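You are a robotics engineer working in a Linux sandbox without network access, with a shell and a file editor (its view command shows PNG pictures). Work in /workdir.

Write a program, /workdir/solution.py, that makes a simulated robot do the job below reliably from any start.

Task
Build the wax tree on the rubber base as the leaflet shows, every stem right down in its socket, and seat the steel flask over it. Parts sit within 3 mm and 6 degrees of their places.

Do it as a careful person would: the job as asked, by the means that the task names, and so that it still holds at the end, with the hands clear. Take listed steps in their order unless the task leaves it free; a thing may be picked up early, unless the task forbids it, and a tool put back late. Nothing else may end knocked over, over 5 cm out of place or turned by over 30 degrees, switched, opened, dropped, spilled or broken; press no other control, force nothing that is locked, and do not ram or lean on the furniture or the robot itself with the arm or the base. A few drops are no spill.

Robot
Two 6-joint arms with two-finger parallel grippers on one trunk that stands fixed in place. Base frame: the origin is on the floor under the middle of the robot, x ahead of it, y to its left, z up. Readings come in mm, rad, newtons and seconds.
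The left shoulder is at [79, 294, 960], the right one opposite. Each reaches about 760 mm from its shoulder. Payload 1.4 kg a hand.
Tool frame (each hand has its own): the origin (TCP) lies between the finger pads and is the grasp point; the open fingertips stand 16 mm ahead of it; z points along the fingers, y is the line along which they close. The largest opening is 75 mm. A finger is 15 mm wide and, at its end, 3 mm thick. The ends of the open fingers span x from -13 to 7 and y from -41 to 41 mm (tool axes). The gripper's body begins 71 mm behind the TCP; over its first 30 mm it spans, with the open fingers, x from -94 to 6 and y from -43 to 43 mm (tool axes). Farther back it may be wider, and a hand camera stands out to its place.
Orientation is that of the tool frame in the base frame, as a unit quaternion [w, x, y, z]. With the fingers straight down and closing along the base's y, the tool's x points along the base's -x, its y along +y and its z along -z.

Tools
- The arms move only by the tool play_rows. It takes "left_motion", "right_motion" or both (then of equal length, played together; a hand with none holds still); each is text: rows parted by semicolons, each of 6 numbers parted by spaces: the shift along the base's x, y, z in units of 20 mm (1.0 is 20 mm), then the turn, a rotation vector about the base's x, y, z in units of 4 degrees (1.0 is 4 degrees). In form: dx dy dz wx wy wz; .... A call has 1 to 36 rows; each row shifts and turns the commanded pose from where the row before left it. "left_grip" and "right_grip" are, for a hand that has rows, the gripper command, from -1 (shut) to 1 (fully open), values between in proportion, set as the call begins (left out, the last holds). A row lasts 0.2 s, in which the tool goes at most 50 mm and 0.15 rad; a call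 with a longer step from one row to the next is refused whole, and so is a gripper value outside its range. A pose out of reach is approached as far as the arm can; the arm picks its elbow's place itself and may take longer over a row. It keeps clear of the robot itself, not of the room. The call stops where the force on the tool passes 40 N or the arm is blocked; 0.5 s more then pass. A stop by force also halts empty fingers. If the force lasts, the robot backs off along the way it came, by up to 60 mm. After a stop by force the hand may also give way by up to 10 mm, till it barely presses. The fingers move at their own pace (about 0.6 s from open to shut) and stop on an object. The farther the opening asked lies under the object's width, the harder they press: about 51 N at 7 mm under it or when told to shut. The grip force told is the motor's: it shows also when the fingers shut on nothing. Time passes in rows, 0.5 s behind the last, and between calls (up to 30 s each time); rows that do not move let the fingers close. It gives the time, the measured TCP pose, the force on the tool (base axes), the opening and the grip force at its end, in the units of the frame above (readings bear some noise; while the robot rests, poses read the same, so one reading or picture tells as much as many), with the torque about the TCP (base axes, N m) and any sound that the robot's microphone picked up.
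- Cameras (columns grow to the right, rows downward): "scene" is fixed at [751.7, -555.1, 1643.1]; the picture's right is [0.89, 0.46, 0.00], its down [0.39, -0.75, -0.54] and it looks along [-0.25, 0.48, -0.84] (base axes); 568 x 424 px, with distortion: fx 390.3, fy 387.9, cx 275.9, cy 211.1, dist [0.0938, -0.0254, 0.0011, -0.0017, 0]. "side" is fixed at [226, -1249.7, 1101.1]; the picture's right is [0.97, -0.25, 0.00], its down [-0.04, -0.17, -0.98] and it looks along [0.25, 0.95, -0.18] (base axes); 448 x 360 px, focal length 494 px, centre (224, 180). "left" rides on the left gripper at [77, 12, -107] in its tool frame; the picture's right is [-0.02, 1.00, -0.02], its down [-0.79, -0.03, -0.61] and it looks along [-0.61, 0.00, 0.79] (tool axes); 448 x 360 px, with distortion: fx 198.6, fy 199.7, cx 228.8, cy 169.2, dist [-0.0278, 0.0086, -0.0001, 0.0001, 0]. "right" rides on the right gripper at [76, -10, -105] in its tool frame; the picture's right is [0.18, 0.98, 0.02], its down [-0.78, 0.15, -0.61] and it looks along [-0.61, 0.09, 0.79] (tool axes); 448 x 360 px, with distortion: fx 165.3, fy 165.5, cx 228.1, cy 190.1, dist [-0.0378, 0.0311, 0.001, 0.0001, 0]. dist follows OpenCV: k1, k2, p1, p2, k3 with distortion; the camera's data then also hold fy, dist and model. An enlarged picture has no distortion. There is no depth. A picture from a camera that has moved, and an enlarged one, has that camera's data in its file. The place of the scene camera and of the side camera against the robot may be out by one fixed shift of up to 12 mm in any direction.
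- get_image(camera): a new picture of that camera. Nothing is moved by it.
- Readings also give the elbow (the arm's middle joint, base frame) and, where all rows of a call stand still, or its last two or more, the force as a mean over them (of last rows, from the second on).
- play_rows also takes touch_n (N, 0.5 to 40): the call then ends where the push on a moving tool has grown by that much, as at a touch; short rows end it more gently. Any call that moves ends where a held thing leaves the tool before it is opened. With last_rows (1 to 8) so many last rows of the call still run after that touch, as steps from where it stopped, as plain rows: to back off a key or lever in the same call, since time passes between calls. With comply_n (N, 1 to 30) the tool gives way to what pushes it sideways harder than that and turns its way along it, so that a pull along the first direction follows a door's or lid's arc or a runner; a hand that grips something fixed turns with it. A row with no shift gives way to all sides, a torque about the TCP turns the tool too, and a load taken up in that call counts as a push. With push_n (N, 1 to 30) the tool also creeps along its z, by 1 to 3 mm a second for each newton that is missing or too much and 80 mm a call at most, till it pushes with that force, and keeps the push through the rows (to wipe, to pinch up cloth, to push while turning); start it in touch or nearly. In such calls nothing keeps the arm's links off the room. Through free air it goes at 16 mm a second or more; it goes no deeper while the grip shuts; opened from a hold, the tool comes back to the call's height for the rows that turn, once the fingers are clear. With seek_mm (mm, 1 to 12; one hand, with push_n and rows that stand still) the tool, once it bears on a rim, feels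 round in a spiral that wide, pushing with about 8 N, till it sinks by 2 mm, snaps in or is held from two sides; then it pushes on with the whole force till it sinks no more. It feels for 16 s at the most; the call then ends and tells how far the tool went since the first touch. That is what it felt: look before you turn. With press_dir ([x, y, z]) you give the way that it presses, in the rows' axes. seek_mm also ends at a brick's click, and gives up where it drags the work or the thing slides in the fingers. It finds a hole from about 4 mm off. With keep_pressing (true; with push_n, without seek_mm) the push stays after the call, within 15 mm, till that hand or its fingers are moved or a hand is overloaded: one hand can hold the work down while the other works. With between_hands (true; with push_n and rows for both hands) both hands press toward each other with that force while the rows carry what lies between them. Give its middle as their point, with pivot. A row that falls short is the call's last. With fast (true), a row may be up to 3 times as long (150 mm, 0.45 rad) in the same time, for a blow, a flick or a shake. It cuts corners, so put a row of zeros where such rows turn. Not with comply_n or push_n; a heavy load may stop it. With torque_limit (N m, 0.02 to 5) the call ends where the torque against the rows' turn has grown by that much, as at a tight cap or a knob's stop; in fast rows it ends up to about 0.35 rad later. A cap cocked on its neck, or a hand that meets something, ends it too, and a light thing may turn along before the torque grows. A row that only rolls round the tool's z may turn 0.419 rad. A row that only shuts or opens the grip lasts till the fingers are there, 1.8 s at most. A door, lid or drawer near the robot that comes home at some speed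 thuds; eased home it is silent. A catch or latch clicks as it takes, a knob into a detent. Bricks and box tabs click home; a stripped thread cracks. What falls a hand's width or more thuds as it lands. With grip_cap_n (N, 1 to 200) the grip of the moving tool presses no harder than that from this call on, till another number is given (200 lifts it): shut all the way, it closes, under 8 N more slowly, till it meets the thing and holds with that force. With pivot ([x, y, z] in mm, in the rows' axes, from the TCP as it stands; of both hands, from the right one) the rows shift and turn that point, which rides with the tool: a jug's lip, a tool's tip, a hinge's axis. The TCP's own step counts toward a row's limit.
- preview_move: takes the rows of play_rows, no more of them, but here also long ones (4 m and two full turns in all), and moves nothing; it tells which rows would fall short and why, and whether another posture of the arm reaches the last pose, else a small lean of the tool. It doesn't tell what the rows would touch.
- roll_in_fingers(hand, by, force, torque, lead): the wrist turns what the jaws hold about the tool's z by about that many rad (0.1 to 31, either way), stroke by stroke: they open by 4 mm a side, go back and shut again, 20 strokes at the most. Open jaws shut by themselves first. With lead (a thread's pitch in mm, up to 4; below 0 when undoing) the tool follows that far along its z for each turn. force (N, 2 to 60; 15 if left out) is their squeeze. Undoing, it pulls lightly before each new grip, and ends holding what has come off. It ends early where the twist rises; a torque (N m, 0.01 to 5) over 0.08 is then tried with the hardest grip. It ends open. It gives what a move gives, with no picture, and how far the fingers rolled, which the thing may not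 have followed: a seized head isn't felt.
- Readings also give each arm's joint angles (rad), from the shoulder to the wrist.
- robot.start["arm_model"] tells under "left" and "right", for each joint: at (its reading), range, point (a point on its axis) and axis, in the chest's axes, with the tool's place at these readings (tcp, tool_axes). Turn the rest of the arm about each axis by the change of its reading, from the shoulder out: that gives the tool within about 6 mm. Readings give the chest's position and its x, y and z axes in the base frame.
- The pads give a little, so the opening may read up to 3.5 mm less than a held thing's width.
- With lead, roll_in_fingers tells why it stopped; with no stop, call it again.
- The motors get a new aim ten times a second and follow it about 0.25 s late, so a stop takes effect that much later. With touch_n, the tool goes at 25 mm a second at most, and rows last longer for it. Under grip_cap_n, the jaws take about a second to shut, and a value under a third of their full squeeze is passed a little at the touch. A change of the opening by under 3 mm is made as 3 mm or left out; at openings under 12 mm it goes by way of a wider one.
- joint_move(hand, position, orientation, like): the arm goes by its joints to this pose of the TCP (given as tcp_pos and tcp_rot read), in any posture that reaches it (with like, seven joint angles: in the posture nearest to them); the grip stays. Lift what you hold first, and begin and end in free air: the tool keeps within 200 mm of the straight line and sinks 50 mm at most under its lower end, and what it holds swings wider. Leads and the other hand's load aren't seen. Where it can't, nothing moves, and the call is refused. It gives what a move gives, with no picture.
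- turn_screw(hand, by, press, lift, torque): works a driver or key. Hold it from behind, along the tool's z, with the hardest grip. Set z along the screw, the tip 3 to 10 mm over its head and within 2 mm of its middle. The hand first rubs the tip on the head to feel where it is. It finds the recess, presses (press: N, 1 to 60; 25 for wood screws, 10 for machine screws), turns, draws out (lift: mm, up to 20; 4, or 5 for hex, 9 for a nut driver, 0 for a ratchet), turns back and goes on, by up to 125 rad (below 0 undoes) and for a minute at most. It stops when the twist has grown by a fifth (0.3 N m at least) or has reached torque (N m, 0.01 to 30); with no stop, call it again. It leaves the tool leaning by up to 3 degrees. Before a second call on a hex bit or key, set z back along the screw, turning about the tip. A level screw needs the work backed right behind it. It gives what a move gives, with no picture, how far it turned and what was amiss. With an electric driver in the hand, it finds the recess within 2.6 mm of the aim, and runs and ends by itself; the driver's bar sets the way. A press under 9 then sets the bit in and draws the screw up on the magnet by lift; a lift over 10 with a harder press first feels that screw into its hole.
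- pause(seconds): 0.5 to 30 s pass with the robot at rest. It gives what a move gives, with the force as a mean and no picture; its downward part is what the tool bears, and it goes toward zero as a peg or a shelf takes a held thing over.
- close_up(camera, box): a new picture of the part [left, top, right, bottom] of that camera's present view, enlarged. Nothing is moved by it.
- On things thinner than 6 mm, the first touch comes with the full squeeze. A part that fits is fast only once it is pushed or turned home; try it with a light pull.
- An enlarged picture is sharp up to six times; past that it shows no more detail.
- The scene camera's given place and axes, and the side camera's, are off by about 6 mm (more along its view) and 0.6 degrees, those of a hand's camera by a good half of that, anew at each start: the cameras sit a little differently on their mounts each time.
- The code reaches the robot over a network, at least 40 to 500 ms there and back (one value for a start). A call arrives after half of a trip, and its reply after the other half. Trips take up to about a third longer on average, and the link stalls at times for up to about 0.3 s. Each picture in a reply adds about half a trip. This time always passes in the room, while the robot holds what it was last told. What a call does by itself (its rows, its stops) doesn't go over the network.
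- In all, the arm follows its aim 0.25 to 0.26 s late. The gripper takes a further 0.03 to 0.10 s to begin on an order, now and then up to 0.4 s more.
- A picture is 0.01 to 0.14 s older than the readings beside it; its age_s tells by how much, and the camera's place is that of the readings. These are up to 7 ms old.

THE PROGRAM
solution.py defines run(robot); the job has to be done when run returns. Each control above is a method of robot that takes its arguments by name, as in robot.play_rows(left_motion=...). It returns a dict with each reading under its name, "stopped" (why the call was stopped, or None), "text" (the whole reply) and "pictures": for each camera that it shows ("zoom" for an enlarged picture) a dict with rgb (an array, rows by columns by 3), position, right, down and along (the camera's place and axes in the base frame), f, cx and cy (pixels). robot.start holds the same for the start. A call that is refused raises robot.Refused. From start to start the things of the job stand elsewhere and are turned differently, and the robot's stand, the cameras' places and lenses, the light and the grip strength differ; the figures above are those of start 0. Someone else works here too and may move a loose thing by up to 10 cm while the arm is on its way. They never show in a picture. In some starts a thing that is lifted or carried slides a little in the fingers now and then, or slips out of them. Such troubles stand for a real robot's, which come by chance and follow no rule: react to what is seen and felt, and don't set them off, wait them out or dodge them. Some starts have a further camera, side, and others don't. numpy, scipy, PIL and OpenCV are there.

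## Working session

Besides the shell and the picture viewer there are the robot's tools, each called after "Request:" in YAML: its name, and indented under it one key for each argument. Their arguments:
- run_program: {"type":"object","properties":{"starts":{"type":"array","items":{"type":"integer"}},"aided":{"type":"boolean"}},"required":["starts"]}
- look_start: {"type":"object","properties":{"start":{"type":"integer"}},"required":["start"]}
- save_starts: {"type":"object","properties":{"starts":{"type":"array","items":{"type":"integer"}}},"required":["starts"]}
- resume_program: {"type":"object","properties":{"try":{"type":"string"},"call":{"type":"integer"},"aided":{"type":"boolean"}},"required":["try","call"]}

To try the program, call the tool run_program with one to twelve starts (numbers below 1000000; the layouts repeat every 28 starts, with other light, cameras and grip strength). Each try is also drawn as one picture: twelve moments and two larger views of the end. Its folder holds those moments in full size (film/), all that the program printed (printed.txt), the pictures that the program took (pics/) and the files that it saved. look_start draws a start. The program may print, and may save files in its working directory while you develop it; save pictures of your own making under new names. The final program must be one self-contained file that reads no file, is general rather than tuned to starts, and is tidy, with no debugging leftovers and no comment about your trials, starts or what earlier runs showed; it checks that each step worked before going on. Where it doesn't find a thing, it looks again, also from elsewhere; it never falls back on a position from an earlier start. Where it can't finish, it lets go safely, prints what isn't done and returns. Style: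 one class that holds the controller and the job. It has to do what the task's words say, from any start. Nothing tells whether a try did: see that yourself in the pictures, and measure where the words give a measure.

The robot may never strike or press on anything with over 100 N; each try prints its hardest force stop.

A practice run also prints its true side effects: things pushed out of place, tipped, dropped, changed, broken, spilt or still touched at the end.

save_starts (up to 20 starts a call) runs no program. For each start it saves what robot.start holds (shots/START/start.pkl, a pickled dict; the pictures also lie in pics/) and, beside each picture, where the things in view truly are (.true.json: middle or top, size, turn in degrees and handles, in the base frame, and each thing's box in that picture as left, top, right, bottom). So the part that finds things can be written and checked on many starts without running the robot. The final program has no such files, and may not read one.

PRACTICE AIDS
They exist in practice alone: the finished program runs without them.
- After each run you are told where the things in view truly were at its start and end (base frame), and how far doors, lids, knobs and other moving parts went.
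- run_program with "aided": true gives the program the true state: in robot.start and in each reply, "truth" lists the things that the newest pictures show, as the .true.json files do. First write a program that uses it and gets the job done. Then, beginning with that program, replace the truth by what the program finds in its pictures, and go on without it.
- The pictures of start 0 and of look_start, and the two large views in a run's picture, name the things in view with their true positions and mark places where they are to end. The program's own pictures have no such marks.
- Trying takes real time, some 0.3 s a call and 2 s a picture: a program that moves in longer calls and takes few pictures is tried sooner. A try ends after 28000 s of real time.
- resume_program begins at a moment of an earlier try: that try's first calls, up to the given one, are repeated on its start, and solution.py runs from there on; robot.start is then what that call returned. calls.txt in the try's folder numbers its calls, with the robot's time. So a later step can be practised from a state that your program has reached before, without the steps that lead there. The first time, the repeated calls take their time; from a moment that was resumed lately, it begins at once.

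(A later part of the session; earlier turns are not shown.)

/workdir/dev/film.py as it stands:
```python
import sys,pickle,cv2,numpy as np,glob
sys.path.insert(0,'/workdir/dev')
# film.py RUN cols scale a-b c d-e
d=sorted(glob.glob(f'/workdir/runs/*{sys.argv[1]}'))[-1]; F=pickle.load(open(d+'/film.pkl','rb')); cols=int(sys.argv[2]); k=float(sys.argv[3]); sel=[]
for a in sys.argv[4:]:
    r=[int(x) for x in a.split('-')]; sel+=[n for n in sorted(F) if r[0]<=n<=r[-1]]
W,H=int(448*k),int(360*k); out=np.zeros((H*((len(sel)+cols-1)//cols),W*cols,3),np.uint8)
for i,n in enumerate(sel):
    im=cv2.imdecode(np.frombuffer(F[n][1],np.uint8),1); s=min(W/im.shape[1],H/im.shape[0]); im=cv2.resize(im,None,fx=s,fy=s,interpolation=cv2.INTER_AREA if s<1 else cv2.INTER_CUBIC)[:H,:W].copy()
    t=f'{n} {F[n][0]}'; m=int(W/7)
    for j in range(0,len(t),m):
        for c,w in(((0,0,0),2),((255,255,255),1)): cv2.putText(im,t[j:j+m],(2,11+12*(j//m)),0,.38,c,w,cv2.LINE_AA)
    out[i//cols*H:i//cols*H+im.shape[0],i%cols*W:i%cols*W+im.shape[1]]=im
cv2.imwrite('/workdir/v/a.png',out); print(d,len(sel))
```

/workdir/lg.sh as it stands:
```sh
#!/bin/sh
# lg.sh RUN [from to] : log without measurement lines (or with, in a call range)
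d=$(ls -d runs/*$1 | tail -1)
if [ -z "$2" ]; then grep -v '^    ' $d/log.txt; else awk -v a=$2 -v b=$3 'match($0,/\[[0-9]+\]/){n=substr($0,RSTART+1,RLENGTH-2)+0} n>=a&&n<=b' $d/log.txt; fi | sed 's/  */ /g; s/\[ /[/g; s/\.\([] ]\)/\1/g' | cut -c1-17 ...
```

Request:
run_program:
  starts: [1,4,6,9,11,14,19,21]

```text
start 1: the program ran to its end; ended at 4079 s after 1868 calls; force stops 0; side effects: tree hub2 broken; picture: runs/054_start1/film.png
truly, at the start (base frame, mm): rubber sprue base middle [414.0, -59.0, 752.0], turned 90.0 degrees; square wax sprue middle [543.0, -147.0, 809.0], turned 130.0 degrees; wax sprue hub middle [264.0, -209.0, 758.0], turned -169.0 degrees; signet ring pattern middle [346.0, 114.0, 744.0], turned -33.0 degrees; signet ring pattern middle [268.0, -64.0, 744.0], turned 159.0 degrees; signet ring pattern middle [330.0, 184.0, 744.0], turned -87.0 degrees; signet ring pattern middle [256.0, 124.0, 744.0], turned -91.0 degrees; wax sprue hub middle [563.0, 9.0, 758.0], turned 32.0 degrees; wide band pattern middle [508.0, 177.0, 765.0], turned -25.0 degrees; wide band pattern middle [459.0, 194.0, 765.0], turned 6.0 degrees; wide band pattern middle [444.0, 153.0, 765.0], turned 168.0 degrees; wide band pattern middle [538.0, 260.0, 765.0], turned 94.0 degrees; wax sprue hub middle [343.0, -194.0, 758.0], turned 5.0 degrees; solitaire pattern middle [474.0, 236.0, 766.0], turned -85.0 degrees; solitaire pattern middle [523.0, 218.0, 766.0], turned 24.0 degrees; solitaire pattern middle [489.0, 277.0, 766.0], turned 118.0 degrees
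truly, at the end (base frame, mm): rubber sprue base middle [357.0, 15.0, 752.0], turned 109.0 degrees; square wax sprue middle [357.0, 15.0, 807.0], turned -161.0 degrees; wax sprue hub middle [357.0, 15.0, 780.0], turned -161.0 degrees; signet ring pattern middle [346.0, 114.0, 744.0], turned -33.0 degrees; signet ring pattern middle [268.0, -64.0, 744.0], turned 159.0 degrees; signet ring pattern middle [330.0, 184.0, 744.0], turned -87.0 degrees; signet ring pattern middle [256.0, 124.0, 744.0], turned -91.0 degrees; wax sprue hub middle [357.0, 16.0, 814.0], turned -71.0 degrees; wide band pattern middle [508.0, 177.0, 765.0], turned -25.0 degrees; wide band pattern middle [459.0, 194.0, 765.0], turned 6.0 degrees; wide band pattern middle [444.0, 153.0, 765.0], turned 168.0 degrees; wide band pattern middle [538.0, 260.0, 765.0], turned 94.0 degrees; wax sprue hub middle [478.0, -50.0, 758.0], turned -4.0 degrees; solitaire pattern middle [474.0, 236.0, 766.0], turned -85.0 degrees; solitaire pattern middle [523.0, 218.0, 766.0], turned 24.0 degrees; solitaire pattern middle [489.0, 277.0, 766.0], turned 118.0 degrees
Not done (the hub does not go in). Not in place: flask, hub, signet ring, wide band, solitaire, signet ring, wide band, solitaire, signet ring, wide band, solitaire, signet ring, wide band, solitaire.
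KeyError: 'gave up'
seated 3 calls 1868 time 7454 wait 6533 peak 291 MB

start 4: the program ran to its end; ended at 1268 s after 1187 calls; force stops 0; side effects: none; picture: runs/054_start4/film.png
truly, at the start (base frame, mm): rubber sprue base middle [440.0, -81.0, 745.0], turned -176.0 degrees; square wax sprue middle [482.0, -170.0, 802.0], turned -159.0 degrees; wax sprue hub middle [259.0, -48.0, 751.0], turned 62.0 degrees; signet ring pattern middle [237.0, 115.0, 737.0], turned 141.0 degrees; signet ring pattern middle [337.0, -107.0, 737.0], turned -14.0 degrees; signet ring pattern middle [552.0, 211.0, 737.0], turned -136.0 degrees; signet ring pattern middle [347.0, -43.0, 737.0], turned -94.0 degrees; wax sprue hub middle [395.0, -212.0, 751.0], turned 150.0 degrees; wide band pattern middle [445.0, 87.0, 758.0], turned -11.0 degrees; wide band pattern middle [418.0, 186.0, 758.0], turned -170.0 degrees; wide band pattern middle [457.0, 130.0, 758.0], turned -107.0 degrees; wide band pattern middle [480.0, 214.0, 758.0], turned 33.0 degrees; wax sprue hub middle [532.0, 75.0, 751.0], turned 179.0 degrees; solitaire pattern middle [395.0, 101.0, 759.0], turned 158.0 degrees; solitaire pattern middle [407.0, 143.0, 759.0], turned 136.0 degrees; solitaire pattern middle [469.0, 172.0, 759.0], turned -101.0 degrees
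truly, at the end (base frame, mm): rubber sprue base middle [357.0, 1.0, 745.0], turned -135.0 degrees; square wax sprue middle [357.0, 1.0, 800.0], turned -137.0 degrees; wax sprue hub middle [357.0, 1.0, 773.0], turned 133.0 degrees; signet ring pattern middle [237.0, 115.0, 737.0], turned 141.0 degrees; signet ring pattern middle [335.0, -106.0, 737.0], turned -14.0 degrees; signet ring pattern middle [552.0, 211.0, 737.0], turned -136.0 degrees; signet ring pattern middle [271.0, -117.0, 737.0], turned -45.0 degrees; wax sprue hub middle [371.0, 69.0, 749.0], turned -75.0 degrees; wide band pattern middle [445.0, 87.0, 758.0], turned -11.0 degrees; wide band pattern middle [418.0, 186.0, 758.0], turned -170.0 degrees; wide band pattern middle [457.0, 130.0, 758.0], turned -107.0 degrees; wide band pattern middle [480.0, 214.0, 758.0], turned 33.0 degrees; wax sprue hub middle [280.0, 97.0, 752.0], turned 109.0 degrees; solitaire pattern middle [395.0, 101.0, 759.0], turned 158.0 degrees; solitaire pattern middle [407.0, 143.0, 759.0], turned 136.0 degrees; solitaire pattern middle [469.0, 172.0, 759.0], turned -101.0 degrees
Not done (no hand could take the hub). Not in place: flask, hub, hub, signet ring, wide band, solitaire, signet ring, wide band, solitaire, signet ring, wide band, solitaire, signet ring, wide band, solitaire.
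KeyError: 'gave up'
seated 2 calls 1187 time 1729 wait 1292 peak 295 MB

start 6: the program ran to its end; ended at 1783 s after 2874 calls; force stops 0; side effects: none; picture: runs/054_start6/film.png
truly, at the start (base frame, mm): rubber sprue base middle [499.0, 33.0, 747.0], turned -162.0 degrees; square wax sprue middle [460.0, -134.0, 804.0], turned -56.0 degrees; wax sprue hub middle [333.0, 69.0, 753.0], turned -119.0 degrees; signet ring pattern middle [616.0, 139.0, 740.0], turned 74.0 degrees; signet ring pattern middle [647.0, 217.0, 740.0], turned -80.0 degrees; signet ring pattern middle [661.0, 304.0, 740.0], turned 101.0 degrees; signet ring pattern middle [536.0, -65.0, 740.0], turned -92.0 degrees; wax sprue hub middle [443.0, -336.0, 753.0], turned 93.0 degrees; wide band pattern middle [483.0, 268.0, 761.0], turned -89.0 degrees; wide band pattern middle [432.0, 261.0, 761.0], turned -60.0 degrees; wide band pattern middle [489.0, 224.0, 761.0], turned 58.0 degrees; wide band pattern middle [443.0, 173.0, 761.0], turned 91.0 degrees; wax sprue hub middle [388.0, -35.0, 753.0], turned -127.0 degrees; solitaire pattern middle [477.0, 311.0, 761.0], turned 37.0 degrees; solitaire pattern middle [426.0, 304.0, 761.0], turned 81.0 degrees; solitaire pattern middle [438.0, 217.0, 761.0], turned -170.0 degrees
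truly, at the end (base frame, mm): rubber sprue base middle [422.0, 52.0, 747.0], turned -120.0 degrees; square wax sprue middle [422.0, 52.0, 802.0], turned 61.0 degrees; wax sprue hub middle [422.0, 52.0, 775.0], turned -119.0 degrees; signet ring pattern middle [616.0, 139.0, 740.0], turned 74.0 degrees; signet ring pattern middle [647.0, 217.0, 740.0], turned -80.0 degrees; signet ring pattern middle [661.0, 304.0, 740.0], turned 101.0 degrees; signet ring pattern middle [536.0, -65.0, 740.0], turned -92.0 degrees; wax sprue hub middle [422.0, 52.0, 809.0], turned -29.0 degrees; wide band pattern middle [483.0, 268.0, 761.0], turned -89.0 degrees; wide band pattern middle [432.0, 261.0, 761.0], turned -60.0 degrees; wide band pattern middle [489.0, 224.0, 761.0], turned 58.0 degrees; wide band pattern middle [443.0, 173.0, 761.0], turned 91.0 degrees; wax sprue hub middle [273.0, 218.0, 754.0], turned 24.0 degrees; solitaire pattern middle [477.0, 311.0, 761.0], turned 37.0 degrees; solitaire pattern middle [426.0, 304.0, 761.0], turned 81.0 degrees; solitaire pattern middle [438.0, 217.0, 761.0], turned -170.0 degrees
Not done (a hub was missing). Not in place: flask, hub, signet ring, wide band, solitaire, signet ring, wide band, solitaire, signet ring, wide band, solitaire, signet ring, wide band, solitaire.
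KeyError: 'gave up'
seated 3 calls 2874 time 3148 wait 2439 peak 324 MB

start 9: the program ran to its end; ended at 2063 s after 1090 calls; force stops 0; side effects: none; picture: runs/054_start9/film.png
truly, at the start (base frame, mm): rubber sprue base middle [409.0, 69.0, 755.0], turned -163.0 degrees; square wax sprue middle [593.0, -131.0, 812.0], turned 135.0 degrees; wax sprue hub middle [310.0, 172.0, 761.0], turned 128.0 degrees; signet ring pattern middle [613.0, 28.0, 747.0], turned -115.0 degrees; signet ring pattern middle [324.0, -104.0, 747.0], turned 20.0 degrees; signet ring pattern middle [403.0, 380.0, 747.0], turned 60.0 degrees; signet ring pattern middle [609.0, 102.0, 747.0], turned -91.0 degrees; wax sprue hub middle [528.0, -37.0, 761.0], turned 103.0 degrees; wide band pattern middle [479.0, 218.0, 769.0], turned -10.0 degrees; wide band pattern middle [485.0, 262.0, 769.0], turned -130.0 degrees; wide band pattern middle [428.0, 225.0, 769.0], turned -84.0 degrees; wide band pattern middle [422.0, 181.0, 769.0], turned -11.0 degrees; wax sprue hub middle [359.0, -176.0, 761.0], turned 102.0 degrees; solitaire pattern middle [433.0, 268.0, 769.0], turned 109.0 degrees; solitaire pattern middle [490.0, 306.0, 769.0], turned 53.0 degrees; solitaire pattern middle [438.0, 312.0, 769.0], turned -34.0 degrees
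truly, at the end (base frame, mm): rubber sprue base middle [362.0, 18.0, 755.0], turned 139.0 degrees; square wax sprue middle [362.0, 18.0, 810.0], turned 49.0 degrees; wax sprue hub middle [431.0, -66.0, 758.0], turned -30.0 degrees; signet ring pattern middle [613.0, 28.0, 747.0], turned -115.0 degrees; signet ring pattern middle [324.0, -104.0, 747.0], turned 20.0 degrees; signet ring pattern middle [403.0, 380.0, 747.0], turned 60.0 degrees; signet ring pattern middle [609.0, 102.0, 747.0], turned -91.0 degrees; wax sprue hub middle [363.0, 18.0, 783.0], turned 139.0 degrees; wide band pattern middle [479.0, 218.0, 769.0], turned -10.0 degrees; wide band pattern middle [485.0, 262.0, 769.0], turned -130.0 degrees; wide band pattern middle [428.0, 225.0, 769.0], turned -84.0 degrees; wide band pattern middle [422.0, 181.0, 769.0], turned -11.0 degrees; wax sprue hub middle [362.0, 18.0, 817.0], turned 49.0 degrees; solitaire pattern middle [433.0, 268.0, 769.0], turned 109.0 degrees; solitaire pattern middle [490.0, 306.0, 769.0], turned 53.0 degrees; solitaire pattern middle [438.0, 312.0, 769.0], turned -34.0 degrees
Not done (no headway). Not in place: flask, hub, signet ring, wide band, solitaire, signet ring, wide band, solitaire, signet ring, wide band, solitaire, signet ring, wide band, solitaire.
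seated 3 calls 1090 time 2567 wait 2093 peak 268 MB

start 11: the program ran to its end; ended at 2308 s after 3032 calls; force stops 0; side effects: none; picture: runs/054_start11/film.png
truly, at the start (base frame, mm): rubber sprue base middle [410.0, 46.0, 750.0], turned -138.0 degrees; square wax sprue middle [416.0, -173.0, 808.0], turned -15.0 degrees; wax sprue hub middle [510.0, -113.0, 756.0], turned -82.0 degrees; signet ring pattern middle [535.0, -14.0, 743.0], turned 128.0 degrees; signet ring pattern middle [380.0, 368.0, 743.0], turned 125.0 degrees; signet ring pattern middle [239.0, 251.0, 743.0], turned 110.0 degrees; signet ring pattern middle [602.0, -89.0, 743.0], turned 33.0 degrees; wax sprue hub middle [442.0, -112.0, 756.0], turned 105.0 degrees; wide band pattern middle [418.0, 304.0, 764.0], turned 171.0 degrees; wide band pattern middle [446.0, 221.0, 764.0], turned -86.0 degrees; wide band pattern middle [397.0, 204.0, 764.0], turned -57.0 degrees; wide band pattern middle [411.0, 163.0, 764.0], turned 178.0 degrees; wax sprue hub middle [285.0, -211.0, 756.0], turned 30.0 degrees; solitaire pattern middle [369.0, 288.0, 765.0], turned 142.0 degrees; solitaire pattern middle [432.0, 263.0, 765.0], turned -132.0 degrees; solitaire pattern middle [383.0, 246.0, 765.0], turned 5.0 degrees
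truly, at the end (base frame, mm): rubber sprue base middle [406.0, 47.0, 750.0], turned -137.0 degrees; square wax sprue middle [406.0, 47.0, 806.0], turned 133.0 degrees; wax sprue hub middle [431.0, 22.0, 763.0], turned -49.0 degrees; signet ring pattern middle [535.0, -14.0, 743.0], turned 128.0 degrees; signet ring pattern middle [380.0, 368.0, 743.0], turned 125.0 degrees; signet ring pattern middle [239.0, 251.0, 743.0], turned 110.0 degrees; signet ring pattern middle [602.0, -89.0, 743.0], turned 33.0 degrees; wax sprue hub middle [406.0, 47.0, 812.0], turned 134.0 degrees; wide band pattern middle [418.0, 304.0, 764.0], turned 171.0 degrees; wide band pattern middle [446.0, 221.0, 764.0], turned -86.0 degrees; wide band pattern middle [397.0, 204.0, 764.0], turned -57.0 degrees; wide band pattern middle [411.0, 163.0, 764.0], turned 178.0 degrees; wax sprue hub middle [406.0, 47.0, 778.0], turned 133.0 degrees; solitaire pattern middle [369.0, 288.0, 765.0], turned 142.0 degrees; solitaire pattern middle [432.0, 263.0, 765.0], turned -132.0 degrees; solitaire pattern middle [383.0, 246.0, 765.0], turned 5.0 degrees
Not done (a hub was missing). Not in place: flask, hub, signet ring, wide band, solitaire, signet ring, wide band, solitaire, signet ring, wide band, solitaire, signet ring, wide band, solitaire.
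KeyError: 'gave up'
seated 3 calls 3032 time 3343 wait 2655 peak 328 MB

start 14: the program ran to its end; ended at 851 s after 531 calls; force stops 0; side effects: none; picture: runs/054_start14/film.png
truly, at the start (base frame, mm): rubber sprue base middle [418.0, 10.0, 745.0], turned -54.0 degrees; square wax sprue middle [561.0, -162.0, 802.0], turned 125.0 degrees; wax sprue hub middle [261.0, -162.0, 751.0], turned -144.0 degrees; signet ring pattern middle [259.0, 140.0, 737.0], turned 47.0 degrees; signet ring pattern middle [584.0, 129.0, 737.0], turned 165.0 degrees; signet ring pattern middle [255.0, 71.0, 737.0], turned 24.0 degrees; signet ring pattern middle [564.0, 345.0, 737.0], turned 70.0 degrees; wax sprue hub middle [507.0, -110.0, 751.0], turned 178.0 degrees; wide band pattern middle [502.0, 252.0, 758.0], turned -84.0 degrees; wide band pattern middle [502.0, 208.0, 758.0], turned 168.0 degrees; wide band pattern middle [503.0, 164.0, 758.0], turned -157.0 degrees; wide band pattern middle [451.0, 163.0, 758.0], turned -31.0 degrees; wax sprue hub middle [437.0, -154.0, 751.0], turned -101.0 degrees; solitaire pattern middle [501.0, 296.0, 759.0], turned 36.0 degrees; solitaire pattern middle [449.0, 295.0, 759.0], turned 76.0 degrees; solitaire pattern middle [450.0, 251.0, 759.0], turned -70.0 degrees
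truly, at the end (base frame, mm): rubber sprue base middle [349.0, -20.0, 745.0], turned -47.0 degrees; square wax sprue middle [350.0, -20.0, 800.0], turned -47.0 degrees; wax sprue hub middle [350.0, -20.0, 773.0], turned -47.0 degrees; signet ring pattern middle [259.0, 140.0, 737.0], turned 47.0 degrees; signet ring pattern middle [584.0, 129.0, 737.0], turned 165.0 degrees; signet ring pattern middle [255.0, 71.0, 737.0], turned 24.0 degrees; signet ring pattern middle [564.0, 345.0, 737.0], turned 70.0 degrees; wax sprue hub middle [350.0, -20.0, 806.0], turned 133.0 degrees; wide band pattern middle [502.0, 252.0, 758.0], turned -84.0 degrees; wide band pattern middle [502.0, 208.0, 758.0], turned 168.0 degrees; wide band pattern middle [503.0, 164.0, 758.0], turned -157.0 degrees; wide band pattern middle [451.0, 163.0, 758.0], turned -31.0 degrees; wax sprue hub middle [350.0, -19.0, 840.0], turned 133.0 degrees; solitaire pattern middle [501.0, 296.0, 759.0], turned 36.0 degrees; solitaire pattern middle [449.0, 295.0, 759.0], turned 76.0 degrees; solitaire pattern middle [450.0, 251.0, 759.0], turned -70.0 degrees
Not done (no headway). Not in place: flask, signet ring, wide band, solitaire, signet ring, wide band, solitaire, signet ring, wide band, solitaire, signet ring, wide band, solitaire.
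seated 4 calls 531 time 1046 wait 843 peak 297 MB

start 19: the program ran to its end; ended at 916 s after 520 calls; force stops 0; side effects: none; picture: runs/054_start19/film.png
truly, at the start (base frame, mm): rubber sprue base middle [416.0, 64.0, 746.0], turned 19.0 degrees; square wax sprue middle [615.0, -127.0, 804.0], turned -158.0 degrees; wax sprue hub middle [382.0, -66.0, 752.0], turned -7.0 degrees; signet ring pattern middle [654.0, 125.0, 739.0], turned 58.0 degrees; signet ring pattern middle [573.0, 134.0, 739.0], turned 146.0 degrees; signet ring pattern middle [599.0, 289.0, 739.0], turned 125.0 degrees; signet ring pattern middle [269.0, -75.0, 739.0], turned -100.0 degrees; wax sprue hub middle [371.0, -267.0, 752.0], turned 57.0 degrees; wide band pattern middle [454.0, 319.0, 760.0], turned -67.0 degrees; wide band pattern middle [473.0, 219.0, 760.0], turned 69.0 degrees; wide band pattern middle [424.0, 237.0, 760.0], turned 34.0 degrees; wide band pattern middle [488.0, 260.0, 760.0], turned -157.0 degrees; wax sprue hub middle [534.0, -178.0, 752.0], turned 92.0 degrees; solitaire pattern middle [503.0, 302.0, 761.0], turned 25.0 degrees; solitaire pattern middle [458.0, 178.0, 761.0], turned 142.0 degrees; solitaire pattern middle [409.0, 195.0, 761.0], turned 18.0 degrees
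truly, at the end (base frame, mm): rubber sprue base middle [368.0, 53.0, 746.0], turned 53.0 degrees; square wax sprue middle [368.0, 54.0, 802.0], turned -126.0 degrees; wax sprue hub middle [368.0, 54.0, 842.0], turned -126.0 degrees; signet ring pattern middle [654.0, 125.0, 739.0], turned 58.0 degrees; signet ring pattern middle [573.0, 134.0, 739.0], turned 146.0 degrees; signet ring pattern middle [599.0, 289.0, 739.0], turned 125.0 degrees; signet ring pattern middle [269.0, -75.0, 739.0], turned -100.0 degrees; wax sprue hub middle [368.0, 54.0, 808.0], turned 144.0 degrees; wide band pattern middle [454.0, 319.0, 760.0], turned -67.0 degrees; wide band pattern middle [473.0, 219.0, 760.0], turned 69.0 degrees; wide band pattern middle [424.0, 237.0, 760.0], turned 34.0 degrees; wide band pattern middle [488.0, 260.0, 760.0], turned -157.0 degrees; wax sprue hub middle [368.0, 53.0, 774.0], turned 144.0 degrees; solitaire pattern middle [503.0, 302.0, 761.0], turned 25.0 degrees; solitaire pattern middle [458.0, 178.0, 761.0], turned 142.0 degrees; solitaire pattern middle [409.0, 195.0, 761.0], turned 18.0 degrees
Not done (no headway). Not in place: flask, signet ring, wide band, solitaire, signet ring, wide band, solitaire, signet ring, wide band, solitaire, signet ring, wide band, solitaire.
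seated 4 calls 520 time 1228 wait 965 peak 293 MB

start 21: the program ran to its end; ended at 1456 s after 811 calls; force stops 0; side effects: none; picture: runs/054_start21/film.png
truly, at the start (base frame, mm): rubber sprue base middle [473.0, 59.0, 743.0], turned -34.0 degrees; square wax sprue middle [476.0, -87.0, 801.0], turned -115.0 degrees; wax sprue hub middle [478.0, 256.0, 749.0], turned 155.0 degrees; signet ring pattern middle [425.0, 201.0, 736.0], turned -84.0 degrees; signet ring pattern middle [515.0, 478.0, 736.0], turned 11.0 degrees; signet ring pattern middle [269.0, 104.0, 736.0], turned 148.0 degrees; signet ring pattern middle [479.0, 307.0, 736.0], turned 100.0 degrees; wax sprue hub middle [302.0, -194.0, 749.0], turned 109.0 degrees; wide band pattern middle [308.0, 361.0, 757.0], turned -177.0 degrees; wide band pattern middle [372.0, 337.0, 757.0], turned 104.0 degrees; wide band pattern middle [357.0, 379.0, 757.0], turned -85.0 degrees; wide band pattern middle [338.0, 278.0, 757.0], turned 155.0 degrees; wax sprue hub middle [351.0, -116.0, 749.0], turned -131.0 degrees; solitaire pattern middle [354.0, 237.0, 757.0], turned -9.0 degrees; solitaire pattern middle [323.0, 319.0, 757.0], turned -126.0 degrees; solitaire pattern middle [387.0, 296.0, 757.0], turned 6.0 degrees
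truly, at the end (base frame, mm): rubber sprue base middle [351.0, 31.0, 743.0], turned -27.0 degrees; square wax sprue middle [351.0, 32.0, 799.0], turned -117.0 degrees; wax sprue hub middle [351.0, 32.0, 805.0], turned -28.0 degrees; signet ring pattern middle [425.0, 201.0, 736.0], turned -84.0 degrees; signet ring pattern middle [515.0, 478.0, 736.0], turned 11.0 degrees; signet ring pattern middle [269.0, 104.0, 736.0], turned 148.0 degrees; signet ring pattern middle [479.0, 307.0, 736.0], turned 100.0 degrees; wax sprue hub middle [351.0, 32.0, 839.0], turned -27.0 degrees; wide band pattern middle [308.0, 361.0, 757.0], turned -177.0 degrees; wide band pattern middle [372.0, 337.0, 757.0], turned 104.0 degrees; wide band pattern middle [357.0, 379.0, 757.0], turned -85.0 degrees; wide band pattern middle [338.0, 278.0, 757.0], turned 155.0 degrees; wax sprue hub middle [351.0, 31.0, 771.0], turned -28.0 degrees; solitaire pattern middle [354.0, 237.0, 757.0], turned -9.0 degrees; solitaire pattern middle [323.0, 319.0, 757.0], turned -126.0 degrees; solitaire pattern middle [387.0, 296.0, 757.0], turned 6.0 degrees
Not done (no hand could take the hub). Not in place: flask, hub, signet ring, wide band, solitaire, signet ring, wide band, solitaire, signet ring, wide band, solitaire, signet ring, wide band, solitaire.
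KeyError: 'gave up'
seated 3 calls 811 time 1895 wait 1611 peak 279 MB
```

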